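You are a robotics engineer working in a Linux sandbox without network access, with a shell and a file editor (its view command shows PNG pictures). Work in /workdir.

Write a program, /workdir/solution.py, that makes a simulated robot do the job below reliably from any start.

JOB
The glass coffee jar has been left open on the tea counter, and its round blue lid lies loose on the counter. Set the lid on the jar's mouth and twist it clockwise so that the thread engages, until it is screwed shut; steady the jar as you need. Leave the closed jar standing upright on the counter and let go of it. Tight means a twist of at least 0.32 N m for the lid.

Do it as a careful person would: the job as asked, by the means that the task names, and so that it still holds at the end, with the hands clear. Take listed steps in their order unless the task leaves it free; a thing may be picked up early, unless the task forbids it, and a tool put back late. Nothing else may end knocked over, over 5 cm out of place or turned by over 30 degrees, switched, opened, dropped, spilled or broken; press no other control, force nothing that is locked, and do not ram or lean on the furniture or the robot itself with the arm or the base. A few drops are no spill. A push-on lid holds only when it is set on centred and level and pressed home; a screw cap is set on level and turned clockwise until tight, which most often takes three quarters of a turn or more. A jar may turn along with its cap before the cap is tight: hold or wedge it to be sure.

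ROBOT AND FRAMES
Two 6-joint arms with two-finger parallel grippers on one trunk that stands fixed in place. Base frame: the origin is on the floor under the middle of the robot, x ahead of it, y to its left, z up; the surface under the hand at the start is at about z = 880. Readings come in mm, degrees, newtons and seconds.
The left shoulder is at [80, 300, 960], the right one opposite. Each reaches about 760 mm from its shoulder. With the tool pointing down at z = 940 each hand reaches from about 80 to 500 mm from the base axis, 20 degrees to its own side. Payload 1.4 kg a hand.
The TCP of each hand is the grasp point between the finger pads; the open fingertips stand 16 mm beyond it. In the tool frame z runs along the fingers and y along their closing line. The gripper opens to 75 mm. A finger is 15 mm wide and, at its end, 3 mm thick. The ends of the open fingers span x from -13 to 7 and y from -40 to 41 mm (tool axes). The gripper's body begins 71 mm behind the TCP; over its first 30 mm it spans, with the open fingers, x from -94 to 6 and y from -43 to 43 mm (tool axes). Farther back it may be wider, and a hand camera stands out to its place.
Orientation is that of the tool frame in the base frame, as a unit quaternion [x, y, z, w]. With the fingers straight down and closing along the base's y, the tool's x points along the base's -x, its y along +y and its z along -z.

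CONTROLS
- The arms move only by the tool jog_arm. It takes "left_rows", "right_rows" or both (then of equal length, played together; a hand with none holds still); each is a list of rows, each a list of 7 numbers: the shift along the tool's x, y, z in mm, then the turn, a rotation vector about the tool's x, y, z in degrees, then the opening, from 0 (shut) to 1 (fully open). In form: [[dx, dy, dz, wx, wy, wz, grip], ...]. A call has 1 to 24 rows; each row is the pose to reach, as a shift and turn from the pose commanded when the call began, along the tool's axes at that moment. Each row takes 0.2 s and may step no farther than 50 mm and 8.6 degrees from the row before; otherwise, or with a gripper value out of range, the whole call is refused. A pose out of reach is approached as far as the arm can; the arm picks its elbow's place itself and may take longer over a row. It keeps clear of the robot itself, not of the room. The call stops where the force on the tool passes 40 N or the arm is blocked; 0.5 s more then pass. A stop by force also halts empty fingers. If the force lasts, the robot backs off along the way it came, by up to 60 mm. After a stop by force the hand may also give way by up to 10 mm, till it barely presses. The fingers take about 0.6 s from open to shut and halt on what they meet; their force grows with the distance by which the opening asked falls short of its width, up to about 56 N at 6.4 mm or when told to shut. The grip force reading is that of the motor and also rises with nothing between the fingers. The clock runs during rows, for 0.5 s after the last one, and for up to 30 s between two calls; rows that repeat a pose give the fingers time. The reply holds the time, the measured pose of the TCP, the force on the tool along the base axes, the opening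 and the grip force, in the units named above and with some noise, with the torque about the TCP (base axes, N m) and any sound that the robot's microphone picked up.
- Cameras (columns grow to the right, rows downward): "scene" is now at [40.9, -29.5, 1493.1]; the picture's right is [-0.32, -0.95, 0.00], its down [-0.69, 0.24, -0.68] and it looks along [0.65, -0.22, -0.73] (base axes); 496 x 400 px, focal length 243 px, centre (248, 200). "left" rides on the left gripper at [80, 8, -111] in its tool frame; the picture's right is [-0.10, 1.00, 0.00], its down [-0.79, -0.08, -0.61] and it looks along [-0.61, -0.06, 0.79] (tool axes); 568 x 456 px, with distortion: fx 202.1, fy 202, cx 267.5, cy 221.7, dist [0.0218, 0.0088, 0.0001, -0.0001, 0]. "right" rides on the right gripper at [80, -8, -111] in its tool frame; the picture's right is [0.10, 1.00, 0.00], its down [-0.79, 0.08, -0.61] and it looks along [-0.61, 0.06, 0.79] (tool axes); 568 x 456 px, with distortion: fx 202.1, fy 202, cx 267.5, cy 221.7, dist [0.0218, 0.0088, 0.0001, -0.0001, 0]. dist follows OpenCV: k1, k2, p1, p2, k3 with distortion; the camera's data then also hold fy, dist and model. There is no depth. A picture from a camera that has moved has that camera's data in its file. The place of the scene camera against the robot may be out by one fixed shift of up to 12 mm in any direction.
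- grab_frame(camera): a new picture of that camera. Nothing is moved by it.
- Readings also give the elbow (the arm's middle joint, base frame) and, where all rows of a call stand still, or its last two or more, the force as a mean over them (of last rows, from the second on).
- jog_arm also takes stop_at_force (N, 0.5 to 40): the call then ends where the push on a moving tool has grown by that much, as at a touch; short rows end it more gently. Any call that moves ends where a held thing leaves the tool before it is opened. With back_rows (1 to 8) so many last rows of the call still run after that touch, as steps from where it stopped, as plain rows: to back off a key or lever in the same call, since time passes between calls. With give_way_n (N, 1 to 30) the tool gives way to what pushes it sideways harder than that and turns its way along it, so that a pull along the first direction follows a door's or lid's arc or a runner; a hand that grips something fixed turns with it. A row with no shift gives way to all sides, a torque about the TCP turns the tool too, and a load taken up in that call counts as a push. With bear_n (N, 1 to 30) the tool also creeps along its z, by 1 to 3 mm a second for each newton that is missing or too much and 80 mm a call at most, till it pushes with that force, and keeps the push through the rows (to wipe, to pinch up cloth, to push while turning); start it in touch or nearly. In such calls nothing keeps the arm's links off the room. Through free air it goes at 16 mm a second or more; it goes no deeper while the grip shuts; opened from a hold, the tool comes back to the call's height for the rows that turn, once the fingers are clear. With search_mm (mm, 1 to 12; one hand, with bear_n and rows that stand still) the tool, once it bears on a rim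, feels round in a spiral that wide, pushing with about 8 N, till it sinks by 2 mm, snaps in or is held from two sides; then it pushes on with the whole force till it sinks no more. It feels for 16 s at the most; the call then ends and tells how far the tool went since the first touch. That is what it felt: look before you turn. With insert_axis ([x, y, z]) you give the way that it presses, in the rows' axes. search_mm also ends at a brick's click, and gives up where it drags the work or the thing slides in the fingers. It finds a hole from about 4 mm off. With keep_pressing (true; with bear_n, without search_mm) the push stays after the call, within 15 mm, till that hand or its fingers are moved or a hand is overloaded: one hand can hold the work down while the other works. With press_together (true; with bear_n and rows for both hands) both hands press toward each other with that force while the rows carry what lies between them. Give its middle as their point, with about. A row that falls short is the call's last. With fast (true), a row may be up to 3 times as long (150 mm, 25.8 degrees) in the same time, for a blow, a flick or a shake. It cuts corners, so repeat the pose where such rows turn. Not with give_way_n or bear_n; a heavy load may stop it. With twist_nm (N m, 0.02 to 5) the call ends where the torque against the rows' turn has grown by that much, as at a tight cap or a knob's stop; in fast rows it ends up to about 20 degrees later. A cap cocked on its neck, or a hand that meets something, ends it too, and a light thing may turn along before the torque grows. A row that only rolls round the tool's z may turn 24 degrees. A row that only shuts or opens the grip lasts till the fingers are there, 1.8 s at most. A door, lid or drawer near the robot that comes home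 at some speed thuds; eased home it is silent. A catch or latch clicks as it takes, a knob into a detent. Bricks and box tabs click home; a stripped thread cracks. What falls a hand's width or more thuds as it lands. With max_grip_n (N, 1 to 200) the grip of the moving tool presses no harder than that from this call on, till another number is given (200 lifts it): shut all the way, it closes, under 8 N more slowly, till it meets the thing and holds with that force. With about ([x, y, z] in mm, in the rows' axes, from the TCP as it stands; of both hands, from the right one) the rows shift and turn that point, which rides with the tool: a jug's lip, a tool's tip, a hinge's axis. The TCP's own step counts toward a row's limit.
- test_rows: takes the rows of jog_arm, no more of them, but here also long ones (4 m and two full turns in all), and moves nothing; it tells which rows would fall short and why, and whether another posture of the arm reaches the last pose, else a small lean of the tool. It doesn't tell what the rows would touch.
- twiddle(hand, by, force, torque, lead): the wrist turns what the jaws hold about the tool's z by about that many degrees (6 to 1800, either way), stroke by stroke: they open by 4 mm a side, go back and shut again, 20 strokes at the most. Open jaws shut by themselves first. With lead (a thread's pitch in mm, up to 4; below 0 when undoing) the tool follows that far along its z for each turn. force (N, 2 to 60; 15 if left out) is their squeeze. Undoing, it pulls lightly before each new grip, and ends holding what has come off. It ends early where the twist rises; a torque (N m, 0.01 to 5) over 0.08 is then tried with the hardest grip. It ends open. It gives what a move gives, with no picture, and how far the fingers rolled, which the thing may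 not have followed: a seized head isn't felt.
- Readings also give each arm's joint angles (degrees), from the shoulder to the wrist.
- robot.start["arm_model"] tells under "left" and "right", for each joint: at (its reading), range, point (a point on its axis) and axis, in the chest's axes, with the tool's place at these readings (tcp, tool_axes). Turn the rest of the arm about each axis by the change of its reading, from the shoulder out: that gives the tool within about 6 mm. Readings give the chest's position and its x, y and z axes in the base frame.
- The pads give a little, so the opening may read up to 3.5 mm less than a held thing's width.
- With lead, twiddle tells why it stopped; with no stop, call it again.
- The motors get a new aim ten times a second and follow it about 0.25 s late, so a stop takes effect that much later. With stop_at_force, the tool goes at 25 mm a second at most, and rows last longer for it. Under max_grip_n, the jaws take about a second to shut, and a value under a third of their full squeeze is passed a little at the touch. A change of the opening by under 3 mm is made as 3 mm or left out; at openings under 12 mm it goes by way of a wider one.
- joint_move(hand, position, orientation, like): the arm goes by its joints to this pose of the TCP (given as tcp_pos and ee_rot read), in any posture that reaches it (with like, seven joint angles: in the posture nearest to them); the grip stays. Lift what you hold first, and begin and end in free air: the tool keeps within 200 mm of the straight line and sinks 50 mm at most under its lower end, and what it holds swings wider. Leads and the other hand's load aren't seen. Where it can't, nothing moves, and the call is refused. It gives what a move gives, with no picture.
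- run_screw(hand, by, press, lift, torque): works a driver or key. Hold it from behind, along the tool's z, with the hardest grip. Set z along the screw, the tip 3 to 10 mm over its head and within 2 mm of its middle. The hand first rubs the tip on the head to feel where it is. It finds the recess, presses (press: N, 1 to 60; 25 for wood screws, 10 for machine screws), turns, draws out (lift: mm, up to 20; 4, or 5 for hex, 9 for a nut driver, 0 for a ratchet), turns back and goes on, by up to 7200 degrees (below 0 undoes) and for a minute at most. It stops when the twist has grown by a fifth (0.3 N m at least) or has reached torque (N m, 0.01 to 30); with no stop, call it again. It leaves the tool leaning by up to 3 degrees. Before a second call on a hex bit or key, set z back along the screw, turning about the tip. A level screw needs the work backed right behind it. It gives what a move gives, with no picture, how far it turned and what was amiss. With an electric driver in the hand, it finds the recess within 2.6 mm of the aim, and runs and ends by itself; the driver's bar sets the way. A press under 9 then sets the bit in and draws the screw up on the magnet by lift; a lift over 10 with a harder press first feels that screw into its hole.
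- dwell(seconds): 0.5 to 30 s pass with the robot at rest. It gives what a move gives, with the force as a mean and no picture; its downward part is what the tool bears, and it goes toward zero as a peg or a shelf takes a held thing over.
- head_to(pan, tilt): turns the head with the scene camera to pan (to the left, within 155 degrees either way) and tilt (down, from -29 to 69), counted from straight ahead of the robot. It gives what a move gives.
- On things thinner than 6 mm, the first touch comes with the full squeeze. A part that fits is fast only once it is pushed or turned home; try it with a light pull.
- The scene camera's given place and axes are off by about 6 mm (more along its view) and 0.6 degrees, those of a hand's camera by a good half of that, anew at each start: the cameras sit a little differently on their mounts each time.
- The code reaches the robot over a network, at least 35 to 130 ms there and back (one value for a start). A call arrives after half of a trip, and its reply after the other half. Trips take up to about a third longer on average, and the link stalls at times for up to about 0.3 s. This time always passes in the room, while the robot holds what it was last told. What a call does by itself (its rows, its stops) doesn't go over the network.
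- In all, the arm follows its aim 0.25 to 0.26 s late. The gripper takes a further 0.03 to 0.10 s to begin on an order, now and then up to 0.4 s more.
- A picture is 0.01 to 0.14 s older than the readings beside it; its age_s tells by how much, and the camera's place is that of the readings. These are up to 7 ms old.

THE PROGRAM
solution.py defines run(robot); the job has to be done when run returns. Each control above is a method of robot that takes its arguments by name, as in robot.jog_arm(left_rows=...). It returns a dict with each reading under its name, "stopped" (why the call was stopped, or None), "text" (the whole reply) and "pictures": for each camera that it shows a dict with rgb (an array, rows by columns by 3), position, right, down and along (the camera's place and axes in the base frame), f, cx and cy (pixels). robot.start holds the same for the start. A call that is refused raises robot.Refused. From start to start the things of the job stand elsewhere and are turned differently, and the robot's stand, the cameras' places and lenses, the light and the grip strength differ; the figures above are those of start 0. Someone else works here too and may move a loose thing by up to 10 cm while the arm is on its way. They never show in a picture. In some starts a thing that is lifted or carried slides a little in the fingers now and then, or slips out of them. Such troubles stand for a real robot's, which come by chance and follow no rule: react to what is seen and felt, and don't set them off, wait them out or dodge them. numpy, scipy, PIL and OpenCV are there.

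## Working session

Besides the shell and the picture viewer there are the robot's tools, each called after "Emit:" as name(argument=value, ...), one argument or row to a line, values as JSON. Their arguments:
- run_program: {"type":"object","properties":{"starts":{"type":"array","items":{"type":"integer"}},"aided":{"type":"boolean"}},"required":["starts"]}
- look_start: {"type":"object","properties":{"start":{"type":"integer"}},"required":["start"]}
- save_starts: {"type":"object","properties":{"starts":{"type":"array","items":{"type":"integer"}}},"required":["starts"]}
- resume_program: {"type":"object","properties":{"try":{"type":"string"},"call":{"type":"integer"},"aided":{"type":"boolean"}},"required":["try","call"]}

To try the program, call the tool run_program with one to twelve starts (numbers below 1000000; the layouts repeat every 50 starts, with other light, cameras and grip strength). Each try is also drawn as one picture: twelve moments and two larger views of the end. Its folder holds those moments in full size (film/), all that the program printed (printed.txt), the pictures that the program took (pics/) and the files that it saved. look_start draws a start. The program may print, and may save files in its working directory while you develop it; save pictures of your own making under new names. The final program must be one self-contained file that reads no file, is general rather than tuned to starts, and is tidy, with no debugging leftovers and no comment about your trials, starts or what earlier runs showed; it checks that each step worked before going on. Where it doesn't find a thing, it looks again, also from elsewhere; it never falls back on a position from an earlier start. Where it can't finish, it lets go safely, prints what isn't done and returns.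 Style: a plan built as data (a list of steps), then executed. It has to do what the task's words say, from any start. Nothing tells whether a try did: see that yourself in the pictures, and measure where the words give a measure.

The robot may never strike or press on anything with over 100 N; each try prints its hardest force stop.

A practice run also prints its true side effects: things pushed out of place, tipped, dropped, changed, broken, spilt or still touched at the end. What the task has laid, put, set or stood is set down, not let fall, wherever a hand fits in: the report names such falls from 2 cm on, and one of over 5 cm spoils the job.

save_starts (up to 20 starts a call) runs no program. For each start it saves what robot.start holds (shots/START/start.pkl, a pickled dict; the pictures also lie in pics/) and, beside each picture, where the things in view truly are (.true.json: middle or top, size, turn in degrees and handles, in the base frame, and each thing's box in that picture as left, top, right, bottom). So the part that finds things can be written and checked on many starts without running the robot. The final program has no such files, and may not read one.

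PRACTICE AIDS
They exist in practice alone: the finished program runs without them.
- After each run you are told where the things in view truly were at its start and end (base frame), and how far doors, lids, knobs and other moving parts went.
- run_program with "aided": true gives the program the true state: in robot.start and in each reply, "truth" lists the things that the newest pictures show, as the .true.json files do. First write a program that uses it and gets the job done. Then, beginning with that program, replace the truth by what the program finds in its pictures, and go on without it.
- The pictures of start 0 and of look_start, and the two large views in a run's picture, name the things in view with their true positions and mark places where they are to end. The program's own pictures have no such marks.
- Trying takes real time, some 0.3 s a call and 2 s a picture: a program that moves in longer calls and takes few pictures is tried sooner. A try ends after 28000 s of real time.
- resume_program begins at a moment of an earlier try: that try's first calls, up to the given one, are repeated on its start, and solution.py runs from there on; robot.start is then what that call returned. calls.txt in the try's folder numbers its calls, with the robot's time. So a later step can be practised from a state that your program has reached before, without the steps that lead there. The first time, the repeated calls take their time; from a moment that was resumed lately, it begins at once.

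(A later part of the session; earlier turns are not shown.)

Emit:
run_program(
  starts=[0,1,2,3],
  aided=true,
)

```text
start 0: the program ran to its end; ended at 198 s after 130 calls; force stops 0; side effects: none; picture: runs/019_start0/film.png
truly, at the start (base frame, mm): coffee jar middle [550.0, -88.0, 961.0], turned -63.0 degrees; lid middle [590.0, 23.0, 893.0], turned -7.0 degrees; tea counter drawer 1 middle [664.0, -167.0, 710.0], slid to 0.0 (shut 0.0, open 391.0); microwave door middle [371.0, -700.0, 1021.0], turned to 0.0 degrees (shut 0.0, open 100.0); kettle switch middle [780.0, 486.0, 918.0], turned to 0.0 degrees (shut 0.0, open 14.0); mug middle [849.0, -250.0, 927.0], turned -42.0 degrees
truly, at the end (base frame, mm): coffee jar middle [546.0, 9.0, 961.0], turned -57.0 degrees; microwave door middle [371.0, -700.0, 1021.0], turned to 0.0 degrees (shut 0.0, open 100.0); lid middle [546.0, 9.0, 1034.0], turned 75.0 degrees
truly, parts that move: tea counter drawer 1 slides from 0 (shut) to 391 (open) mm: 0 at the start, 0 to 0 on the way, 0 at the end; microwave door turns from 0 (shut) to 100 (open) degrees: 0 at the start, 0 to 0 on the way, 0 at the end; kettle switch turns from 0 (shut) to 14 (open) degrees: 0 at the start, 0 to 0 on the way, 0 at the end; tea counter drawer 2 slides from 0 (shut) to 391 (open) mm: -0 at the start, -0 to -0 on the way, -0 at the end
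4 lid [554, 8, 1035] y86 t4
   mv 109 l 3 c p1.0 [ 544.7   13.2 1054.9] h-54 err [0.9 6.3 1.2] 2.8 Mz 0.58 -0.38 g 65.0 72.4 jar [550, 8, 963] y-54 t4 lid [555, 8, 1035] y83 t4
   mv 110 l 3 c p1.0 [ 545.6   13.1 1054.8] h-58 err [0.9 6.8 1.1] 2.5 Mz 0.65 -0.45 g 65.0 72.4 jar [550, 8, 963] y-55 t4 lid [555, 7, 1035] y79 t4
   mv 111 l 2 c p0.0 [ 546.7   13.  1055.7] h-58 err [0.7 0.9 0.9] 0.2 Mz 0.09 -0.12 g 65.0 72.4 jar [550, 7, 963] y-55 t4 lid [556, 7, 1035] y79 t4
   mv 113 l 15 c p0.0 [ 537.7    7.1 1055.8] h-4 err [0.4 0.  2.1] 0.3 Mz -0.05 -0.08 g 75.0 72.4 jar [550, 8, 963] y-54 t4 lid [555, 9, 1035] y79 t4
   mv 115 l 3 c p1.0 [ 537.8    7.8 1055.8] h-7 err [0.4 0.5 2.1] 2.2 Mz 0.68 -0.45 g 64.8 72.4 jar [549, 10, 963] y-54 t4 lid [554, 10, 1035] y78 t4
   mv 116 l 2 c p0.0 [ 537.9    8.3 1056.1] h-7 err [0.  0.5 0.3] 0.4 Mz 0.26 -0.1 g 64.8 72.4 jar [549, 10, 963] y-54 t4 lid [554, 11, 1035] y78 t4
   mv 118 l 8 c p0.0 [ 538.    10.4 1053.1] h-35 err [-0.7  1.1 -0.6] 0.5 Mz 0.06 -0.04 g 74.7 72.4 jar [549, 10, 963] y-54 t4 lid [554, 10, 1035] y78 t4
  done call 119 t 179.9 gaps 65.4 72.4 jar [549, 9, 963] y-54 t3 lid [554, 10, 1035] y78 t3
STEP let_go
   mv 121 r 1 c p0.0 [533.2   6.2 948.1] h18 err [-0.9 -0.9 -1.4] 0.2 Mz 0.05 -0.05 g 65.4 75.0 jar [549, 9, 963] y-54 t3 lid [554, 10, 1035] y77 t3
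   mv 122 r 10 F p0.0 [476.3 -11.4 946.2] h18 err [-0.5 -0.1 -3.3] 0.5 Mz 0.07 0.06 g 65.2 75.0 jar [549, 9, 963] y-55 t3 lid [553, 9, 1035] y77 t3
   mv 123 r 5 F p0.0 [ 429.6  -26.4 1012.5] h18 err [0.5 0.6 3. ] 0.4 Mz 0.09 0.02 g 65.2 75.0 jar [549, 9, 963] y-55 t3 lid [553, 9, 1035] y77 t3
   mv 124 r 13 F p0.0 [ 331.3 -330.4 1057.7] h-0 err [ 1.3 -0.4 -2.3] 0.4 Mz 0.04 -0.1 g 65.0 75.0 jar [549, 9, 963] y-55 t3 lid [553, 9, 1035] y77 t3
   mv 125 l 2 c p0.0 [ 538.9   10.6 1053.1] h-35 err [-0.  -0.1  0. ] 0.2 Mz 0.07 -0.04 g 65.0 75.0 jar [549, 8, 963] y-55 t3 lid [553, 9, 1035] y77 t3
   mv 127 l 8 F p0.0 [ 480.9   50.6 1078.1] h-35 err [-0.5 -0.3  0. ] 0.3 Mz 0.03 -0.05 g 75.0 75.0 jar [546, 9, 961] y-57 t0 lid [546, 9, 1034] y75 t0
   mv 128 l 13 F p0.0 [ 329.   328.9 1059.8] h-0 err [-1.  -1.1 -0.2] 0.2 Mz 0.1 -0.03 g 75.0 75.0 jar [546, 9, 961] y-57 t0 lid [546, 9, 1034] y75 t0
  done call 128 t 197.0 gaps 75.0 75.0 jar [546, 9, 961] y-57 t0 lid [546, 9, 1034] y75 t0
STEP inspect
   search [559.4   9.6 880. ] 0.85
   search [ 557.4    8.6 1025. ] 0.87
  done call 130 t 198.2 gaps 75.0 75.0 jar [546, 9, 961] y-57 t0 lid [546, 9, 1034] y75 t0

start 1: the program ran to its end; ended at 62 s after 42 calls; force stops 0; side effects: coffee jar is still touched; coffee jar/cap is still touched; picture: runs/019_start1/film.png
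truly, at the start (base frame, mm): coffee jar middle [588.0, -52.0, 961.0], turned -170.0 degrees; lid middle [640.0, 64.0, 893.0], turned -3.0 degrees; microwave door middle [465.0, -672.0, 1021.0], turned to 0.0 degrees (shut 0.0, open 100.0); tea counter drawer 1 middle [725.0, -122.0, 710.0], slid to 0.0 (shut 0.0, open 391.0)
truly, at the end (base frame, mm): coffee jar middle [603.0, 53.0, 962.0], turned -162.0 degrees; lid middle [633.0, 233.0, 899.0], turned 19.0 degrees; mug middle [939.0, 214.0, 927.0], turned -90.0 degrees; tea counter drawer 1 middle [725.0, -122.0, 710.0], slid to 0.0 (shut 0.0, open 391.0); mug middle [931.0, 74.0, 927.0], turned -7.0 degrees; mug middle [922.0, -66.0, 927.0], turned -38.0 degrees; kettle switch middle [801.0, 538.0, 918.0], turned to 0.0 degrees (shut 0.0, open 14.0); kettle middle [898.0, 556.0, 994.0], turned -93.0 degrees; kettle base middle [900.0, 587.0, 891.0], turned -93.0 degrees
truly, parts that move: microwave door turns from 0 (shut) to 100 (open) degrees: 0 at the start, 0 to 0 on the way, 0 at the end; tea counter drawer 1 slides from 0 (shut) to 391 (open) mm: 0 at the start, 0 to 0 on the way, 0 at the end; tea counter drawer 2 slides from 0 (shut) to 391 (open) mm: -0 at the start, -0 to -0 on the way, -0 at the end; kettle switch turns from 0 (shut) to 14 (open) degrees: 0 at the start, 0 to 0 on the way, 0 at the end
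1 lid [633, 233, 899] y19 t1
   mv 30 r 12 F p-4.5 [ 585.8   51.7 1062.7] h33 err [-2.9 -0.8 -0.4] 0.7 Mz 0.08 -0.07 g 63.3 57.4 jar [590, 42, 962] y-162 t0 lid [633, 233, 899] y19 t1
   mv 31 r 5 c p-4.5 [ 591.    55.7 1063.9] h34 err [ 3.6 -0.3 10.8] 1.7 Mz 0.07 -0.02 g 63.3 57.4 jar [598, 49, 963] y-162 t2 lid [633, 233, 899] y19 t1
   mv 32 r 5 c p0.0 [ 591.6   56.4 1061.7] h34 err [ 4.5 -0.1  8.6] 1.9 Mz 0.06 -0.02 g 63.3 57.4 jar [600, 50, 963] y-162 t3 lid [633, 233, 899] y19 t1
   mv 34 r 9 F p0.0 [ 505.6    0.5 1051.8] h34 err [ 0.6  1.2 -1.3] 0.6 Mz 0.05 0.03 g 63.3 75.0 jar [603, 53, 961] y-162 t0 lid [633, 233, 899] y19 t1
  done call 34 t 51.1 gaps 63.3 75.0 jar [603, 53, 961] y-162 t0 lid [633, 233, 899] y19 t1
STEP take_waist
   mv 35 r 5 F p0.0 [ 497.9   16.2 1057.8] h22 err [ 0.1 -2.3 -2.4] 0.2 Mz 0.1 0.1 g 63.3 75.0 jar [603, 53, 961] y-162 t0 lid [633, 233, 899] y19 t1
   fit 5 right 141 [587.3  56.5 904.5] sd [0.7 0.3 0.3] q 0.43 tcp [ 497.9   16.1 1058.3] jar [603, 53, 961] y-162 t0 lid [633, 233, 899] y19 t1
   mv 37 r 3 F p0.0 [ 515.2   29.3 1035. ] h22 err [-0.   1.7  5. ] 0.5 Mz 0.06 -0.02 g 63.3 75.0 jar [603, 53, 961] y-162 t0 lid [633, 233, 899] y19 t1
   fit 6 right 141 [588.3  54.2 904.5] sd [0.5 0.3 0.4] q 0.53 tcp [ 515.2   28.9 1034.6] jar [603, 53, 961] y-162 t0 lid [633, 233, 899] y19 t1
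   mv 39 r 9 F p0.0 [531.6  30.9 966.1] h22 err [ 0.7 -0.4  1.1] 0.3 Mz 0.04 -0.01 g 63.3 75.0 jar [603, 53, 961] y-162 t0 lid [633, 233, 899] y19 t1
   mv 40 r 4 F p0.0 [553.4  40.  965.5] h22 err [-0.7 -0.1  0.5] 0.4 Mz 0.08 -0.07 g 63.3 75.0 jar [603, 53, 961] y-162 t0 lid [633, 233, 899] y19 t1
   mv 41 r 8 c p0.0 [581.   52.3 966.5] h22 err [-0.5  0.9  1.5] 0.2 Mz 0.08 -0.06 g 63.3 75.0 jar [603, 53, 961] y-162 t0 lid [633, 233, 899] y19 t1
Traceback (most recent call last):
  File "solution.py", line 922, in dev_run
    try: body(Spy(robot))
         ~~~~^^^^^^^^^^^^
  File "solution.py", line 929, in body
    traced(s)(job)
    ~~~~~~~~~^^^^^
  File "solution.py", line 915, in f
    r = step(job, *a, **k)
  File "solution.py", line 688, in take_waist
    self.take(hand, WAIST_GRIP)
    ~~~~~~~~~^^^^^^^^^^^^^^^^^^
  File "solution.py", line 637, in take
    self.check_hold(hand, grip)
    ~~~~~~~~~~~~~~~^^^^^^^^^^^^
  File "solution.py", line 641, in check_hold
    raise Trouble(f"the {hand.side} hand has no proper hold, at an opening of {hand.gap} mm")
<run_path>.Trouble: the right hand has no proper hold, at an opening of 73.6 mm

start 2: the program ran to its end; ended at 42 s after 31 calls; force stops 0; side effects: coffee jar/cap is still touched; picture: runs/019_start2/film.png
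truly, at the start (base frame, mm): coffee jar middle [595.0, -164.0, 961.0], turned 165.0 degrees; lid middle [626.0, 117.0, 893.0], turned 2.0 degrees; microwave door middle [524.0, -632.0, 1021.0], turned to 0.0 degrees (shut 0.0, open 100.0); tea counter drawer 1 middle [729.0, -59.0, 710.0], slid to 0.0 (shut 0.0, open 391.0)
truly, at the end (base frame, mm): coffee jar middle [589.0, -103.0, 961.0], turned 173.0 degrees; lid middle [612.0, 291.0, 904.0], turned 20.0 degrees; mug middle [914.0, 170.0, 927.0], turned -85.0 degrees; kettle switch middle [740.0, 604.0, 918.0], turned to 0.0 degrees (shut 0.0, open 14.0); mug middle [925.0, -110.0, 927.0], turned -32.0 degrees; mug middle [920.0, 30.0, 927.0], turned -1.0 degrees; tea counter drawer 1 middle [729.0, -59.0, 710.0], slid to 0.0 (shut 0.0, open 391.0); kettle middle [835.0, 632.0, 994.0], turned -88.0 degrees; kitchen sponge middle [941.0, -251.0, 900.0]; kettle base middle [834.0, 664.0, 891.0], turned -88.0 degrees
truly, parts that move: microwave door turns from 0 (shut) to 100 (open) degrees: 0 at the start, 0 to 0 on the way, 0 at the end; tea counter drawer 1 slides from 0 (shut) to 391 (open) mm: 0 at the start, 0 to 0 on the way, 0 at the end; tea counter drawer 2 slides from 0 (shut) to 391 (open) mm: -0 at the start, -0 to -0 on the way, -0 at the end; kettle switch turns from 0 (shut) to 14 (open) degrees: 0 at the start, 0 to 0 on the way, 0 at the end
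 117, 893] y2 t0
   mv 25 l 1 F p0.0 [625.7 116.3 906.8] h-19 err [ 0.4 -0.9  0.4] 0.2 Mz -0.01 0.01 g 75.0 59.2 jar [595, -162, 962] y164 t0 lid [626, 117, 893] y2 t0
  done call 26 t 32.5 gaps 63.8 59.2 jar [595, -162, 962] y164 t0 lid [626, 118, 894] y3 t0
STEP carry_lid_aside
   mv 27 l 2 F p0.0 [623.9 117.4 908.9] h-19 err [-1.7 -0.5 -7.5] 0.9 Mz 0.0 0.04 g 63.8 59.2 jar [595, -162, 962] y164 t0 lid [625, 118, 894] y3 t1
   mv 28 l 12 F p0.0 [611.2 293.7 917.4] h-0 err [1. 1. 1.] 0.3 Mz 0.0 0.03 g 63.8 59.2 jar [595, -162, 962] y164 t0 lid [612, 291, 904] y20 t0
  done call 28 t 36.6 gaps 63.8 59.2 jar [595, -162, 962] y164 t0 lid [612, 291, 904] y20 t0
STEP bring_jar
   mv 29 r 6 F p-4.5 [ 593.6 -162.4 1042.2] h13 err [-1.8 -1.3 -5.2] 1.2 Mz 0.01 -0.02 g 63.8 59.2 jar [591, -162, 964] y165 t1 lid [612, 291, 904] y20 t0
   mv 30 r 1 F p-4.5 [ 594.4 -161.  1043.9] h12 err [-0.8 -0.1 -3.5] 0.8 Mz 0.0 0.01 g 63.8 59.2 jar [593, -164, 965] y164 t1 lid [612, 291, 904] y20 t0
   STOP jog_arm stopped in row 9 (right hand): the held thing left the tool; the commanded pose is now the measured one
   TEXT ['stopped in row 9 (right hand): the held thing left the tool; the commanded pose is now the measured one']
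Traceback (most recent call last):
  File "solution.py", line 922, in dev_run
    try: body(Spy(robot))
         ~~~~^^^^^^^^^^^^
  File "solution.py", line 929, in body
    traced(s)(job)
    ~~~~~~~~~^^^^^
  File "solution.py", line 915, in f
    r = step(job, *a, **k)
  File "solution.py", line 671, in bring_jar
    self.carry_jar(self.spot)
    ~~~~~~~~~~~~~~^^^^^^^^^^^
  File "solution.py", line 658, in carry_jar
    hand.move(end + CARRY_HEIGHT * UP, end_turn, step=12.0)
    ~~~~~~~~~^^^^^^^^^^^^^^^^^^^^^^^^^^^^^^^^^^^^^^^^^^^^^^
  File "solution.py", line 517, in move
    self.follow(straight((self.place, self.turn), goal, step), push, free)
    ~~~~~~~~~~~^^^^^^^^^^^^^^^^^^^^^^^^^^^^^^^^^^^^^^^^^^^^^^^^^^^^^^^^^^^
  File "solution.py", line 884, in follow
    _follow(self, poses, push, free)
    ~~~~~~~^^^^^^^^^^^^^^^^^^^^^^^^^
  File "solution.py", line 509, in follow
    self.play(commands[1:])
    ~~~~~~~~~^^^^^^^^^^^^^^
  File "solution.py", line 879, in play
    try: return _play(self, poses, **k)
                ~~~~~^^^^^^^^^^^^^^^^^^
  File "solution.py", line 488, in play
    raise Trouble(self.readings["stopped"])
<run_path>.Trouble: stopped in row 9 (right hand): the held thing left the tool; the commanded pose is now the measured one

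start 3: the program ran to its end; ended at 73 s after 54 calls; force stops 0; side effects: coffee jar is still touched; coffee jar/cap is still touched; picture: runs/019_start3/film.png
truly, at the start (base frame, mm): coffee jar middle [553.0, -98.0, 961.0], turned 47.0 degrees; lid middle [594.0, 19.0, 893.0], turned -4.0 degrees; tea counter drawer 1 middle [677.0, -167.0, 710.0], slid to 0.0 (shut 0.0, open 391.0); kettle switch middle [759.0, 491.0, 918.0], turned to 0.0 degrees (shut 0.0, open 14.0)
truly, at the end (base frame, mm): coffee jar middle [551.0, 56.0, 962.0], turned 63.0 degrees; lid middle [604.0, 227.0, 907.0], turned 18.0 degrees; kettle switch middle [759.0, 491.0, 918.0], turned to 0.0 degrees (shut 0.0, open 14.0); mug middle [887.0, 55.0, 927.0], turned -91.0 degrees; tea counter drawer 1 middle [677.0, -167.0, 710.0], slid to 0.0 (shut 0.0, open 391.0); mug middle [878.0, -85.0, 927.0], turned -7.0 degrees; kettle middle [857.0, 509.0, 994.0], turned -94.0 degrees; kettle base middle [860.0, 540.0, 891.0], turned -94.0 degrees; mug middle [868.0, -225.0, 927.0], turned -39.0 degrees; kettle lid middle [860.0, 537.0, 1095.0], turned to -0.0 degrees (shut 0.0, open 82.0)
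truly, parts that move: tea counter drawer 1 slides from 0 (shut) to 391 (open) mm: 0 at the start, 0 to 0 on the way, 0 at the end; kettle switch turns from 0 (shut) to 14 (open) degrees: 0 at the start, 0 to 0 on the way, 0 at the end; microwave door turns from 0 (shut) to 100 (open) degrees: 0 at the start, 0 to 0 on the way, 0 at the end; tea counter drawer 2 slides from 0 (shut) to 391 (open) mm: -0 at the start, -0 to -0 on the way, -0 at the end; kettle lid turns from 0 (shut) to 82 (open) degrees: -0 at the start, -0 to -0 on the way, -0 at the end
.04 -0.07 g 63.4 74.9 jar [549, 55, 961] y63 t0 lid [604, 227, 907] y18 t1
  done call 42 t 59.1 gaps 63.4 74.9 jar [549, 55, 961] y63 t0 lid [604, 227, 907] y18 t1
STEP take_waist
   mv 43 r 5 F p0.0 [ 451.8   17.6 1042.9] h21 err [-0.5 -1.4  0.4] 0.4 Mz 0.04 0.12 g 63.4 74.9 jar [549, 55, 961] y63 t0 lid [604, 227, 907] y18 t1
   fit 5 right 141 [540.3  55.5 892.4] sd [0.8 0.4 0.4] q 0.38 tcp [ 451.5   17.7 1043. ] jar [549, 55, 961] y63 t0 lid [604, 227, 907] y18 t1
   mv 45 r 3 F p0.0 [ 468.2   29.4 1021. ] h21 err [0.3 1.6 3.1] 0.6 Mz 0.02 -0.07 g 63.4 74.9 jar [549, 55, 961] y63 t0 lid [604, 227, 907] y18 t1
   fit 6 right 141 [543.1  53.6 892.7] sd [0.7 0.4 0.5] q 0.50 tcp [ 468.3   29.6 1021.1] jar [549, 55, 961] y63 t0 lid [604, 227, 907] y18 t1
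   mv 47 r 9 F p0.0 [485.   32.  954.1] h21 err [0.  0.7 0.9] 0.4 Mz 0.01 -0.07 g 63.4 74.9 jar [549, 55, 961] y63 t0 lid [604, 227, 907] y18 t1
   mv 48 r 4 F p0.0 [509.4  39.7 954.1] h21 err [ 0.6 -0.9  0.9] 0.8 Mz 0.04 -0.03 g 63.4 74.9 jar [549, 55, 961] y63 t0 lid [604, 227, 907] y18 t1
   mv 49 r 1 F p0.0 [508.9  41.1 951.3] h21 err [ 0.6  0.6 -1.9] 0.7 Mz 0.04 -0.01 g 63.4 74.9 jar [549, 55, 961] y63 t0 lid [604, 227, 907] y18 t1
   mv 50 r 1 F p0.0 [507.8  39.4 952. ] h21 err [-1.  -0.6 -1.2] 0.3 Mz 0.03 -0.02 g 63.4 74.9 jar [549, 55, 961] y63 t0 lid [604, 227, 907] y18 t1
   mv 51 r 1 F p0.0 [508.6  39.4 952. ] h21 err [-0.3 -0.9 -1.2] 0.4 Mz 0.03 -0.04 g 63.4 74.9 jar [549, 55, 961] y63 t0 lid [604, 227, 907] y18 t1
   mv 52 r 1 F p0.0 [508.2  40.6 953. ] h21 err [-0.2  0.4 -0.2] 0.1 Mz 0.04 0.01 g 63.4 74.9 jar [549, 55, 961] y63 t0 lid [604, 227, 907] y18 t1
   mv 53 r 8 c p0.0 [537.   51.4 957.1] h21 err [0.5 0.1 3.9] 0.7 Mz 0.03 -0.02 g 63.4 74.9 jar [550, 56, 961] y63 t0 lid [604, 227, 907] y18 t1
Traceback (most recent call last):
  File "solution.py", line 922, in dev_run
    try: body(Spy(robot))
         ~~~~^^^^^^^^^^^^
  File "solution.py", line 929, in body
    traced(s)(job)
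    ~~~~~~~~~^^^^^
  File "solution.py", line 915, in f
    r = step(job, *a, **k)
  File "solution.py", line 688, in take_waist
    self.take(hand, WAIST_GRIP)
    ~~~~~~~~~^^^^^^^^^^^^^^^^^^
  File "solution.py", line 637, in take
    self.check_hold(hand, grip)
    ~~~~~~~~~~~~~~~^^^^^^^^^^^^
  File "solution.py", line 641, in check_hold
    raise Trouble(f"the {hand.side} hand has no proper hold, at an opening of {hand.gap} mm")
<run_path>.Trouble: the right hand has no proper hold, at an opening of 74.2 mm
```

```bash
cd /workdir && cat runs/019_start0/printed.txt | cut -c1-175 | sed 's/  */ /g'
```

```text
STEP clear_the_view
 mv 1 l 4 F p0.0 [346.8 299.3 944.5] h90 err [-0.3 1.3 -0.9] 0.5 Mz -0.05 0.0 g 75.0 75.0 jar [550, -88, 961] y-63 t0 lid [590, 23, 893] y-7 t0
 mv 2 l 7 F p0.0 [ 329.4 330.3 1061. ] h-0 err [-0.6 0.3 1. ] 0.2 Mz 0.01 0.01 g 75.0 75.0 jar [550, -88, 961] y-63 t0 lid [590, 23, 893] y-7 t0
 mv 3 r 4 F p0.0 [ 346.8 -296.6 943.4] h90 err [ 0.2 0.9 -0.8] 0.2 Mz 0.06 0.0 g 75.0 75.0 jar [550, -88, 961] y-63 t0 lid [590, 23, 893] y-7 t0
 mv 4 r 7 F p0.0 [ 329.3 -329.4 1061.9] h-0 err [-0.7 0.6 1.9] 0.3 Mz 0.02 -0.06 g 75.0 75.0 jar [550, -88, 961] y-63 t0 lid [590, 23, 893] y-7 t0
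 done call 4 t 7.1 gaps 75.0 75.0 jar [550, -88, 961] y-63 t0 lid [590, 23, 893] y-7 t0
STEP survey
 search [563.6 -88.9 880. ] 0.86
 search [606.2 23.6 880. ] 0.91
 done call 6 t 8.4 gaps 75.0 75.0 jar [550, -88, 961] y-63 t0 lid [590, 23, 893] y-7 t0
STEP take_neck
 mv 7 r 12 F p0.0 [ 442.7 -139.4 1028.2] h23 err [-1. 0.2 -3.8] 0.3 Mz 0.07 -0.04 g 75.0 75.0 jar [550, -88, 961] y-63 t0 lid [590, 23, 893] y-7 t0
 fit 0 right 141 [549.9 -83.4 888.8] sd [0.7 0.4 0.4] q 0.57 tcp [ 442.9 -139.3 1028.1] jar [550, -88, 961] y-63 t0 lid [590, 23, 893] y-7 t0
 mv 9 r 6 F p0.0 [ 495.8 -107.2 1042.2] h23 err [ 0.9 -1. 1.4] 0.3 Mz 0.0 0.0 g 75.0 75.0 jar [550, -88, 961] y-63 t0 lid [590, 23, 893] y-7 t0
 fit 1 right 141 [549.6 -84.3 889.6] sd [0.6 0.3 0.3] q 0.50 tcp [ 496.1 -107.5 1042.7] jar [550, -88, 961] y-63 t0 lid [590, 23, 893] y-7 t0
 mv 11 r 8 F p0.0 [ 550.3 -85.7 1042.3] h22 err [ 0.1 -1.6 0.7] 0.3 Mz 0.03 -0.06 g 75.0 75.0 jar [550, -88, 961] y-63 t0 lid [590, 23, 893] y-7 t0
 mv 12 r 1 F p0.0 [ 548.6 -82.4 1042.4] h23 err [-0.2 2.2 0.8] 0.5 Mz 0.03 0.0 g 75.0 75.0 jar [550, -88, 961] y-63 t0 lid [590, 23, 893] y-7 t0
 mv 13 r 1 F p0.0 [ 549.7 -84.2 1041.4] h23 err [ 0.1 0.1 -0.2] 0.2 Mz 0.0 0.04 g 75.0 75.0 jar [550, -88, 961] y-63 t0 lid [590, 23, 893] y-7 t0
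 done call 14 t 20.3 gaps 75.0 58.7 jar [550, -88, 962] y-63 t0 lid [590, 23, 893] y-7 t0
STEP make_room_for_lid
 mv 15 r 6 F p-4.5 [ 548.3 -84.7 1046.4] h23 err [-1.4 0.2 -5.2] 1.1 Mz -0.01 -0.04 g 75.0 58.7 jar [546, -88, 964] y-62 t1 lid [590, 23, 893] y-7 t0
 mv 16 r 1 F p-4.5 [ 548. -84. 1047.1] h23 err [-1.4 0.9 -4.5] 0.9 Mz 0.02 0.02 g 75.0 58.7 jar [546, -88, 964] y-62 t1 lid [590, 23, 893] y-7 t0
 mv 17 r 1 F p-4.5 [ 549.9 -84.5 1049.1] h22 err [ 0.2 -0.3 -2.5] 0.4 Mz 0.02 0.01 g 75.0 58.7 jar [549, -88, 966] y-63 t1 lid [590, 23, 893] y-7 t0
 mv 18 r 4 F p-4.5 [ 546.8 -128.3 1051.4] h19 err [ 1.9 -1.9 -0.2] 0.3 Mz 0.02 -0.04 g 75.0 58.7 jar [545, -129, 969] y-66 t0 lid [590, 23, 893] y-7 t0
 mv 19 r 5 c p-4.5 [ 544.4 -126.6 1044.4] h19 err [0.2 0.5 2.8] 0.5 Mz 0.04 -0.01 g 75.0 58.7 jar [544, -129, 962] y-66 t0 lid [590, 23, 893] y-7 t0
 mv 20 r 5 c p0.0 [ 544.6 -127.8 1041.3] h20 err [-0. -0.7 -0.3] 0.2 Mz 0.0 0.01 g 75.0 58.7 jar [544, -129, 962] y-65 t0 lid [590, 23, 893] y-7 t0
 done call 20 t 28.6 gaps 75.0 58.7 jar [544, -129, 962] y-65 t0 lid [590, 23, 893] y-7 t0
STEP take_lid
 mv 21 l 14 F p0.0 [522.2 67. 988.6] h-27 err [-0.5 0.8 0.1] 0.2 Mz 0.11 -0.03 g 75.0 58.7 jar [544, -129, 962] y-65 t0 lid [590, 23, 893] y-7 t0
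 mv 22 l 3 F p0.0 [542.6 54.9 950.4] h-27 err [-0.9 -0.8 -0.1] 0.1 Mz 0.03 -0.02 g 75.0 58.7 jar [544, -129, 962] y-65 t0 lid [590, 23, 893] y-7 t0
 fit 2 left 50 [588.4 14.4 891.6] sd [0.8 0.6 0.4] q 1.00 tcp [542.5 54.5 951. ] jar [544, -129, 962] y-65 t0 lid [590, 23, 893] y-7 t0
 mv 24 l 3 F p0.0 [562.3 27.6 937.5] h-27 err [ 0.8 -0. 1.4] 0.4 Mz -0.04 -0.06 g 75.0 58.7 jar [544, -129, 962] y-65 t0 lid [590, 23, 893] y-7 t0
 fit 3 left 50 [586.7 15. 893.3] sd [0.6 0.4 0.3] q 1.00 tcp [562.4 27.3 937.7] jar [544, -129, 962] y-65 t0 lid [590, 23, 893] y-7 t0
 mv 26 l 3 F p0.0 [577.6 20.3 919.7] h-27 err [1.5 0.6 1.9] 0.4 Mz -0.01 -0.02 g 75.0 58.7 jar [544, -129, 962] y-65 t0 lid [590, 23, 893] y-7 t0
 fit 4 left 50 [588.3 15.1 892.7] sd [0.7 0.4 0.2] q 0.88 tcp [577.4 20.2 919.6] jar [544, -129, 962] y-65 t0 lid [590, 23, 893] y-7 t0
 mv 28 l 2 F p0.0 [584.6 17.2 910.7] h-27 err [-0.2 0.2 -0.5] 0.1 Mz 0.02 -0.01 g 75.0 58.7 jar [544, -129, 962] y-65 t0 lid [590, 23, 893] y-7 t0
 done call 29 t 38.9 gaps 64.0 58.7 jar [544, -129, 962] y-65 t0 lid [590, 22, 893] y-7 t0
STEP carry_lid_aside
 mv 30 l 3 F p0.0 [583.3 15.7 914.8] h-27 err [-0.7 -1.7 -6.4] 0.6 Mz -0.04 -0.01 g 64.0 58.7 jar [544, -129, 962] y-65 t0 lid [589, 22, 896] y-7 t1
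 mv 31 l 13 F p0.0 [612.3 194.8 918.1] h-11 err [-0.6 -1.6 -3.1] 0.6 Mz 0.01 0.03 g 64.0 58.7 jar [544, -129, 962] y-65 t0 lid [615, 195, 901] y9 t1
 done call 31 t 43.3 gaps 64.0 58.7 jar [544, -129, 962] y-65 t0 lid [615, 195, 901] y9 t1
STEP bring_jar
 mv 32 r 6 F p-4.5 [ 543.4 -125.5 1051.7] h20 err [-0.4 1.9 0.1] 0.3 Mz 0.05 0.0 g 64.0 58.7 jar [542, -129, 969] y-65 t0 lid [615, 195, 902] y9 t1
 mv 33 r 12 F p-4.5 [ 545.4 14.6 1054.2] h33 err [-0.1 -1.8 2.6] 0.7 Mz -0.01 0.0 g 64.0 58.7 jar [546, 11, 972] y-52 t0 lid [615, 195, 902] y9 t1
 mv 34 r 6 c p-4.5 [ 544.9 16.6 1043.8] h33 err [0.6 0.1 2.2] 0.6 Mz 0.06 0.03 g 64.0 58.7 jar [546, 12, 962] y-52 t0 lid [615, 195, 902] y9 t1
 mv 35 r 5 c p0.0 [ 544.6 15.7 1042.3] h33 err [-0.2 -0.5 0.7] 0.3 Mz 0.01 0.01 g 64.0 58.7 jar [545, 12, 962] y-52 t1 lid [615, 195, 902] y9 t1
 mv 37 r 9 F p0.0 [ 461.3 -38.8 1045.6] h33 err [ 0.4 -0.2 4. ] 0.6 Mz 0.02 -0.06 g 64.0 74.9 jar [544, 11, 961] y-52 t0 lid [615, 195, 902] y9 t1
 done call 37 t 55.4 gaps 64.0 74.9 jar [544, 11, 961] y-52 t0 lid [615, 195, 902] y9 t1
STEP take_waist
 mv 38 r 5 F p0.0 [ 447.1 -16.4 1037.8] h18 err [-0.6 -0.3 -3. ] 0.4 Mz 0.02 0.09 g 64.0 74.9 jar [544, 11, 961] y-52 t0 lid [615, 195, 902] y9 t1
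 fit 5 right 141 [537.6 13.2 889.6] sd [0.9 0.3 0.5] q 0.45 tcp [ 447.1 -16.6 1037.9] jar [544, 11, 961] y-52 t0 lid [615, 195, 902] y9 t1
 mv 40 r 3 F p0.0 [ 465.2 -8.9 1022.3] h18 err [1.3 1.5 7.2] 0.9 Mz 0.01 0.04 g 64.0 74.9 jar [544, 11, 961] y-52 t0 lid [615, 195, 902] y9 t1
 fit 6 right 141 [539.1 11.1 889. ] sd [0.6 0.2 0.4] q 0.49 tcp [ 465.4 -8.9 1022.2] jar [544, 11, 961] y-52 t0 lid [615, 195, 902] y9 t1
 mv 42 r 10 F p0.0 [480.8 -8.5 951. ] h18 err [ 0.5 -0.6 1.5] 0.4 Mz 0.04 -0.04 g 64.0 74.9 jar [544, 11, 961] y-52 t0 lid [615, 195, 902] y9 t1
 mv 43 r 4 F p0.0 [504.3 -0.5 947.5] h18 err [ 0.3 -0.3 -2. ] 0.3 Mz 0.05 -0.05 g 64.0 74.9 jar [544, 11, 961] y-52 t0 lid [615, 195, 902] y9 t1
 mv 44 r 1 F p0.0 [502.9 -0.9 946. ] h18 err [-1.1 -0.2 -3.5] 0.7 Mz 0.04 0.03 g 64.0 74.9 jar [544, 11, 961] y-52 t0 lid [615, 195, 902] y9 t1
 mv 45 r 1 F p0.0 [504.5 -0.1 955.2] h18 err [0.6 0. 5.7] 1.0 Mz 0.02 0.01 g 64.0 74.9 jar [544, 11, 961] y-52 t0 lid [615, 195, 902] y9 t1
 mv 46 r 1 F p0.0 [503.4 0.3 947.7] h18 err [-0.3 0.8 -1.8] 0.3 Mz -0.02 0.03 g 64.0 74.9 jar [544, 11, 961] y-52 t0 lid [615, 195, 902] y9 t1
 mv 47 r 1 F p0.0 [504.9 -1.3 951.7] h18 err [ 0.6 -1.2 2.2] 0.6 Mz 0.0 0.0 g 64.0 74.9 jar [544, 11, 961] y-52 t0 lid [615, 195, 902] y9 t1
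 mv 48 r 8 c p0.0 [531.6 8.8 949.2] h18 err [-0.9 0.1 -0.3] 0.2 Mz 0.02 -0.03 g 64.0 74.9 jar [544, 11, 961] y-52 t0 lid [615, 195, 902] y9 t1
 done call 49 t 70.4 gaps 64.0 73.0 jar [544, 12, 961] y-52 t0 lid [615, 195, 902] y9 t1
STEP seat_lid
 mv 50 l 10 F p0.0 [ 529.1 147.7 1095.2] h-30 err [-1.4 2. 3.7] 0.6 Mz 0.04 0.01 g 64.0 73.0 jar [545, 12, 961] y-52 t0 lid [534, 150, 1078] y-9 t1
 mv 51 l 6 F p0.0 [ 515.8 35.5 1092.9] h-30 err [ 0.1 -0.7 1.4] 0.4 Mz -0.07 -0.02 g 64.0 73.0 jar [545, 12, 961] y-52 t0 lid [522, 39, 1076] y-10 t1
 fit 7 left 50 [ 518.9 33.2 1075.8 -0.2 -0.3] sd [0.5 0.4 0.6 1.3 0.5] q 0.98 tcp [ 515.6 35. 1093.2] jar [545, 12, 961] y-52 t0 lid [522, 39, 1076] y-10 t1
 fit 7 left 141 [541.3 5.5 893.3] sd [0.8 0.6 0.6] q 0.36 tcp [ 515.6 35. 1093.2] jar [545, 12, 961] y-52 t0 lid [522, 39, 1076] y-10 t1
 mv 53 l 5 F p0.0 [ 538. 7.3 1086. ] h-31 err [-0.2 -0.1 0.2] 0.3 Mz -0.04 0.0 g 64.0 73.2 jar [545, 12, 961] y-52 t0 lid [545, 12, 1068] y-11 t0
 fit 8 left 50 [ 540.7 5.3 1068.6 -0.3 -0.3] sd [0.5 0.4 0.6 1.2 0.5] q 0.98 tcp [ 537.7 7.1 1086.1] jar [545, 12, 961] y-52 t0 lid [545, 12, 1068] y-11 t0
 fit 8 left 141 [539.7 6.2 894.5] sd [0.5 0.3 0.4] q 0.30 tcp [ 537.7 7.1 1086.1] jar [545, 12, 961] y-52 t0 lid [545, 12, 1068] y-11 t0
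 mv 55 l 10 F p0.0 [ 529.8 12. 1081.4] h-32 err [ 0.5 -0.1 -2.5] 0.6 Mz -0.02 0.0 g 64.0 73.2 jar [545, 12, 961] y-52 t0 lid [538, 14, 1061] y-11 t11
 mv 56 l 4 c p0.0 [ 529.9 13. 1076.1] h-32 err [0.1 0.8 2.2] 0.2 Mz -0.03 -0.08 g 64.0 73.2 jar [545, 12, 962] y-52 t0 lid [538, 14, 1056] y-11 t12
 mv 57 l 2 c p1.5 [ 528.4 12. 1072.7] h-32 err [-0.7 -0.8 -0.2] 0.2 Mz -0.06 -0.02 g 64.0 73.2 jar [545, 12, 961] y-52 t0 lid [537, 15, 1054] y-11 t12
 mv 58 l 4 c p1.5 [ 534.9 10.5 1065.8] h-31 err [-1.3 1.2 -4.1] 1.0 Mz 0.0 -0.05 g 64.0 73.2 jar [545, 12, 962] y-52 t0 lid [543, 13, 1047] y-11 t11
 mv 59 l 9 c p1.5 [ 537.5 6.9 1061.2] h-32 err [ 0.2 -0.5 -7.8] 0.7 Mz -0.01 -0.07 g 64.0 73.2 jar [545, 12, 961] y-52 t0 lid [544, 12, 1044] y-11 t1
 mv 60 l 2 c p2.0 [ 538.5 8.4 1055.4] h-31 err [ 1.3 1.3 -9.6] 0.8 Mz 0.0 -0.05 g 64.0 73.2 jar [544, 12, 962] y-52 t0 lid [545, 12, 1037] y-11 t0
 done call 60 t 87.2 gaps 64.0 73.2 jar [544, 12, 962] y-52 t0 lid [545, 12, 1037] y-11 t0
STEP screw_lid
 mv 61 l 3 c p2.0 [ 539.2 9.9 1053.5] h-35 err [ 0.5 1.3 -2.9] 1.0 Mz 0.18 -0.13 g 64.0 73.2 jar [544, 12, 962] y-52 t0 lid [544, 12, 1036] y-15 t0
 mv 62 l 4 c p2.0 [ 538.9 11.1 1053.5] h-42 err [-0.6 1.5 -2.9] 1.1 Mz 0.14 -0.07 g 64.0 73.2 jar [544, 12, 962] y-52 t0 lid [544, 13, 1036] y-23 t0
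 mv 63 l 4 c p2.0 [ 540.3 12.4 1053.1] h-53 err [-1. 2.5 -3.3] 1.6 Mz 0.18 -0.05 g 64.0 73.2 jar [545, 13, 962] y-52 t1 lid [546, 13, 1037] y-34 t1
 mv 64 l 4 c p2.0 [ 541.6 13.5 1052.2] h-64 err [-1.9 3.1 -4.2] 1.8 Mz 0.16 -0.06 g 64.0 73.2 jar [545, 13, 962] y-52 t1 lid [547, 14, 1037] y-44 t1
 mv 65 l 2 c p2.0 [ 542.6 13.5 1052.7] h-64 err [-1.4 4. -3.7] 1.9 Mz 0.08 0.08 g 64.0 73.0 jar [546, 13, 962] y-52 t2 lid [547, 14, 1037] y-44 t2
 mv 66 l 2 c p0.0 [ 543.1 13.6 1053.6] h-64 err [0.1 0.5 0.9] 0.2 Mz 0.0 -0.07 g 64.0 73.0 jar [546, 13, 962] y-52 t2 lid [548, 14, 1037] y-45 t2
 mv 68 l 17 c p0.0 [ 536.9 6.6 1055.7] h-4 err [-0.4 -0.5 2. ] 0.3 Mz -0.05 0.02 g 75.0 72.8 jar [545, 13, 962] y-52 t0 lid [546, 13, 1036] y-44 t0
 mv 70 l 3 c p1.0 [ 537.7 9.5 1056.3] h-8 err [0.1 2.2 2.6] 0.6 Mz 0.03 0.0 g 65.2 72.8 jar [545, 13, 962] y-52 t0 lid [545, 13, 1036] y-48 t0
 mv 71 l 4 c p1.0 [ 537.9 9.7 1056.5] h-15 err [-0. 1.9 2.8] 1.0 Mz 0.13 -0.02 g 65.2 72.8 jar [545, 13, 962] y-52 t0 lid [545, 13, 1036] y-55 t0
 mv 72 l 4 c p1.0 [ 538.8 10.5 1057. ] h-26 err [0.2 2.2 3.3] 1.3 Mz 0.1 0.04 g 65.2 72.8 jar [545, 13, 962] y-52 t1 lid [546, 13, 1036] y-66 t1
 mv 73 l 4 c p1.0 [ 541. 11.6 1056.3] h-37 err [0.9 3.6 2.6] 1.3 Mz 0.1 -0.05 g 65.2 72.8 jar [546, 12, 962] y-52 t2 lid [548, 12, 1036] y-78 t2
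 mv 74 l 4 c p1.0 [ 542.3 12.7 1056.1] h-47 err [0.4 4.6 2.4] 1.6 Mz 0.05 -0.04 g 65.2 72.8 jar [547, 12, 962] y-52 t2 lid [549, 13, 1037] y-88 t2
 mv 75 l 4 c p1.0 [ 543.4 13.6 1055.5] h-58 err [-0.6 5.3 1.8] 1.9 Mz 0.09 -0.06 g 65.2 72.8 jar [547, 12, 963] y-52 t2 lid [550, 12, 1037] y-99 t2
 mv 76 l 3 c p1.0 [ 544.4 13.7 1055. ] h-64 err [-0.8 5.7 1.3] 2.0 Mz 0.05 -0.09 g 65.2 72.8 jar [547, 12, 963] y-52 t3 lid [550, 12, 1037] y-105 t3
 mv 77 l 2 c p0.0 [ 545.2 13.9 1055.6] h-64 err [0.2 0.8 0.6] 0.3 Mz 0.04 -0.03 g 65.2 72.8 jar [547, 12, 963] y-52 t3 lid [551, 12, 1037] y-105 t3
 mv 79 l 17 c p0.0 [ 538. 7.1 1055.3] h-4 err [0.7 0.1 1.6] 0.4 Mz -0.03 -0.02 g 75.0 72.8 jar [546, 12, 962] y-53 t1 lid [548, 12, 1036] y-105 t1
 mv 81 l 3 c p1.0 [ 538.1 9. 1056. ] h-7 err [0.6 1.7 2.3] 0.9 Mz 0.02 0.13 g 64.0 72.8 jar [546, 12, 962] y-52 t1 lid [547, 13, 1036] y-108 t1
 mv 82 l 4 c p1.0 [ 538.8 9.6 1056.6] h-15 err [0.9 2. 2.9] 0.9 Mz 0.11 -0.04 g 64.0 72.8 jar [546, 12, 962] y-52 t1 lid [548, 12, 1036] y-116 t1
 mv 83 l 4 c p1.0 [ 540. 10.6 1057. ] h-26 err [1.2 2.8 3.3] 1.1 Mz 0.13 -0.1 g 64.0 72.6 jar [547, 12, 962] y-53 t2 lid [549, 12, 1036] y-127 t2
 mv 84 l 4 c p1.0 [ 541.9 11.4 1056.4] h-37 err [1.7 4. 2.7] 1.0 Mz 0.15 -0.08 g 64.0 72.6 jar [547, 11, 963] y-53 t2 lid [550, 11, 1036] y-138 t2
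 mv 85 l 4 c p1.0 [ 543.3 12.4 1055.8] h-47 err [1.2 5.2 2.1] 1.3 Mz 0.11 -0.02 g 64.0 72.6 jar [548, 11, 963] y-53 t3 lid [551, 11, 1036] y-150 t3
 mv 86 l 4 c p1.0 [ 544.6 13.1 1055.1] h-58 err [0.4 6. 1.4] 1.7 Mz 0.18 0.03 g 64.0 72.6 jar [548, 11, 963] y-53 t3 lid [552, 11, 1036] y-160 t3
 mv 87 l 3 c p1.0 [ 545.2 13.8 1054.7] h-64 err [-0.6 6.5 1. ] 1.9 Mz 0.14 -0.12 g 64.0 72.6 jar [548, 11, 963] y-53 t3 lid [552, 11, 1036] y-167 t3
 mv 88 l 2 c p0.0 [ 546.3 13.3 1055.8] h-64 err [0.9 0.8 1.1] 0.1 Mz -0.03 0.01 g 64.0 72.6 jar [548, 11, 963] y-53 t3 lid [552, 10, 1036] y-167 t3
 mv 90 l 17 c p0.0 [ 536.6 6.2 1055.7] h-4 err [-0.6 -0.9 2. ] 0.3 Mz -0.06 -0.02 g 75.0 72.6 jar [548, 11, 962] y-53 t2 lid [550, 10, 1036] y-167 t2
 mv 92 l 3 c p1.0 [ 537.7 8.3 1055.7] h-8 err [0.3 1. 2. ] 0.7 Mz 0.11 -0.1 g 64.8 72.6 jar [547, 11, 962] y-53 t2 lid [550, 11, 1036] y-170 t2
 mv 93 l 4 c p1.0 [ 537.8 8.8 1056.1] h-15 err [0.1 1. 2.4] 0.9 Mz 0.17 0.0 g 64.8 72.6 jar [548, 11, 962] y-53 t2 lid [550, 10, 1036] y-178 t2
 mv 94 l 4 c p1.0 [ 538.7 10.6 1056.6] h-26 err [0. 2.2 2.9] 1.1 Mz 0.09 0.02 g 64.8 72.6 jar [548, 11, 962] y-53 t2 lid [550, 10, 1035] y172 t2
 mv 95 l 4 c p1.0 [ 540.5 11.8 1055.7] h-37 err [0.4 3.5 2. ] 1.0 Mz 0.13 -0.01 g 64.8 72.6 jar [548, 10, 963] y-53 t3 lid [552, 10, 1036] y161 t3
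 mv 96 l 4 c p1.0 [ 542. 12.8 1055.2] h-47 err [0.1 4.5 1.5] 1.2 Mz 0.11 0.04 g 64.8 72.6 jar [549, 10, 963] y-53 t3 lid [552, 9, 1036] y149 t3
 mv 97 l 4 c p1.0 [ 543.1 13.3 1054.4] h-58 err [-0.6 4.8 0.7] 1.4 Mz 0.1 0.0 g 64.8 72.6 jar [549, 10, 963] y-53 t3 lid [552, 9, 1035] y138 t3
 mv 98 l 3 c p1.0 [ 545.4 14.5 1054.9] h-64 err [-1.1 6.9 1.2] 1.5 Mz 0.1 0.02 g 64.8 72.6 jar [549, 9, 963] y-53 t3 lid [553, 8, 1035] y132 t3
 mv 99 l 2 c p0.0 [ 544.5 12.3 1054.9] h-65 err [ 1.6 -1.8 0. ] 0.4 Mz 0.0 0.05 g 64.8 72.6 jar [549, 9, 963] y-53 t3 lid [553, 8, 1036] y132 t3
 mv 101 l 17 c p0.0 [ 537.6 7.6 1055.2] h-4 err [0.3 0.5 1.5] 0.3 Mz -0.03 -0.08 g 74.9 72.6 jar [549, 10, 963] y-53 t3 lid [552, 9, 1035] y132 t3
 mv 103 l 3 c p1.0 [ 538.1 8.6 1055.6] h-7 err [0.6 1.3 1.9] 1.0 Mz 0.08 0.03 g 65.0 72.6 jar [548, 11, 963] y-53 t2 lid [551, 11, 1035] y130 t2
 mv 104 l 4 c p1.0 [ 538.2 9.4 1056.1] h-15 err [0.4 1.6 2.4] 1.0 Mz 0.1 -0.07 g 65.0 72.6 jar [548, 11, 963] y-53 t2 lid [551, 11, 1035] y122 t3
 mv 105 l 4 c p1.0 [ 538.9 11.1 1056.2] h-26 err [-0. 2.7 2.5] 1.1 Mz 0.2 -0.02 g 65.0 72.6 jar [548, 11, 963] y-53 t3 lid [552, 10, 1035] y111 t3
 mv 106 l 4 c p1.0 [ 540.7 12.3 1055.8] h-36 err [0.3 4. 2.1] 1.2 Mz 0.27 -0.08 g 65.0 72.4 jar [549, 10, 963] y-53 t3 lid [553, 10, 1035] y100 t3
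 mv 107 l 4 c p1.0 [ 543. 13.5 1055.3] h-47 err [0.3 5.7 1.6] 2.0 Mz 0.42 -0.26 g 65.0 72.4 jar [549, 10, 963] y-54 t4 lid [554, 9, 1035] y90 t4
 mv 108 l 3 c p1.0 [ 543.7 13.2 1055.2] h-50 err [0.6 5.8 1.5] 2.3 Mz 0.52 -0.37 g 65.0 72.4 jar [550, 9, 963] y-54 t4 lid [554, 8, 1035] y86 t4
 mv 109 l 3 c p1.0 [ 544.7 13.2 1054.9] h-54 err [0.9 6.3 1.2] 2.8 Mz 0.58 -0.38 g 65.0 72.4 jar [550, 8, 963] y-54 t4 lid [555, 8, 1035] y83 t4
 mv 110 l 3 c p1.0 [ 545.6 13.1 1054.8] h-58 err [0.9 6.8 1.1] 2.5 Mz 0.65 -0.45 g 65.0 72.4 jar [550, 8, 963] y-55 t4 lid [555, 7, 1035] y79 t4
 mv 111 l 2 c p0.0 [ 546.7 13. 1055.7] h-58 err [0.7 0.9 0.9] 0.2 Mz 0.09 -0.12 g 65.0 72.4 jar [550, 7, 963] y-55 t4 lid [556, 7, 1035] y79 t4
 mv 113 l 15 c p0.0 [ 537.7 7.1 1055.8] h-4 err [0.4 0. 2.1] 0.3 Mz -0.05 -0.08 g 75.0 72.4 jar [550, 8, 963] y-54 t4 lid [555, 9, 1035] y79 t4
 mv 115 l 3 c p1.0 [ 537.8 7.8 1055.8] h-7 err [0.4 0.5 2.1] 2.2 Mz 0.68 -0.45 g 64.8 72.4 jar [549, 10, 963] y-54 t4 lid [554, 10, 1035] y78 t4
 mv 116 l 2 c p0.0 [ 537.9 8.3 1056.1] h-7 err [0. 0.5 0.3] 0.4 Mz 0.26 -0.1 g 64.8 72.4 jar [549, 10, 963] y-54 t4 lid [554, 11, 1035] y78 t4
 mv 118 l 8 c p0.0 [ 538. 10.4 1053.1] h-35 err [-0.7 1.1 -0.6] 0.5 Mz 0.06 -0.04 g 74.7 72.4 jar [549, 10, 963] y-54 t4 lid [554, 10, 1035] y78 t4
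 done call 119 t 179.9 gaps 65.4 72.4 jar [549, 9, 963] y-54 t3 lid [554, 10, 1035] y78 t3
STEP let_go
 mv 121 r 1 c p0.0 [533.2 6.2 948.1] h18 err [-0.9 -0.9 -1.4] 0.2 Mz 0.05 -0.05 g 65.4 75.0 jar [549, 9, 963] y-54 t3 lid [554, 10, 1035] y77 t3
 mv 122 r 10 F p0.0 [476.3 -11.4 946.2] h18 err [-0.5 -0.1 -3.3] 0.5 Mz 0.07 0.06 g 65.2 75.0 jar [549, 9, 963] y-55 t3 lid [553, 9, 1035] y77 t3
 mv 123 r 5 F p0.0 [ 429.6 -26.4 1012.5] h18 err [0.5 0.6 3. ] 0.4 Mz 0.09 0.02 g 65.2 75.0 jar [549, 9, 963] y-55 t3 lid [553, 9, 1035] y77 t3
 mv 124 r 13 F p0.0 [ 331.3 -330.4 1057.7] h-0 err [ 1.3 -0.4 -2.3] 0.4 Mz 0.04 -0.1 g 65.0 75.0 jar [549, 9, 963] y-55 t3 lid [553, 9, 1035] y77 t3
 mv 125 l 2 c p0.0 [ 538.9 10.6 1053.1] h-35 err [-0. -0.1 0. ] 0.2 Mz 0.07 -0.04 g 65.0 75.0 jar [549, 8, 963] y-55 t3 lid [553, 9, 1035] y77 t3
 mv 127 l 8 F p0.0 [ 480.9 50.6 1078.1] h-35 err [-0.5 -0.3 0. ] 0.3 Mz 0.03 -0.05 g 75.0 75.0 jar [546, 9, 961] y-57 t0 lid [546, 9, 1034] y75 t0
 mv 128 l 13 F p0.0 [ 329. 328.9 1059.8] h-0 err [-1. -1.1 -0.2] 0.2 Mz 0.1 -0.03 g 75.0 75.0 jar [546, 9, 961] y-57 t0 lid [546, 9, 1034] y75 t0
 done call 128 t 197.0 gaps 75.0 75.0 jar [546, 9, 961] y-57 t0 lid [546, 9, 1034] y75 t0
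STEP inspect
 search [559.4 9.6 880. ] 0.85
 search [ 557.4 8.6 1025. ] 0.87
 done call 130 t 198.2 gaps 75.0 75.0 jar [546, 9, 961] y-57 t0 lid [546, 9, 1034] y75 t0
```

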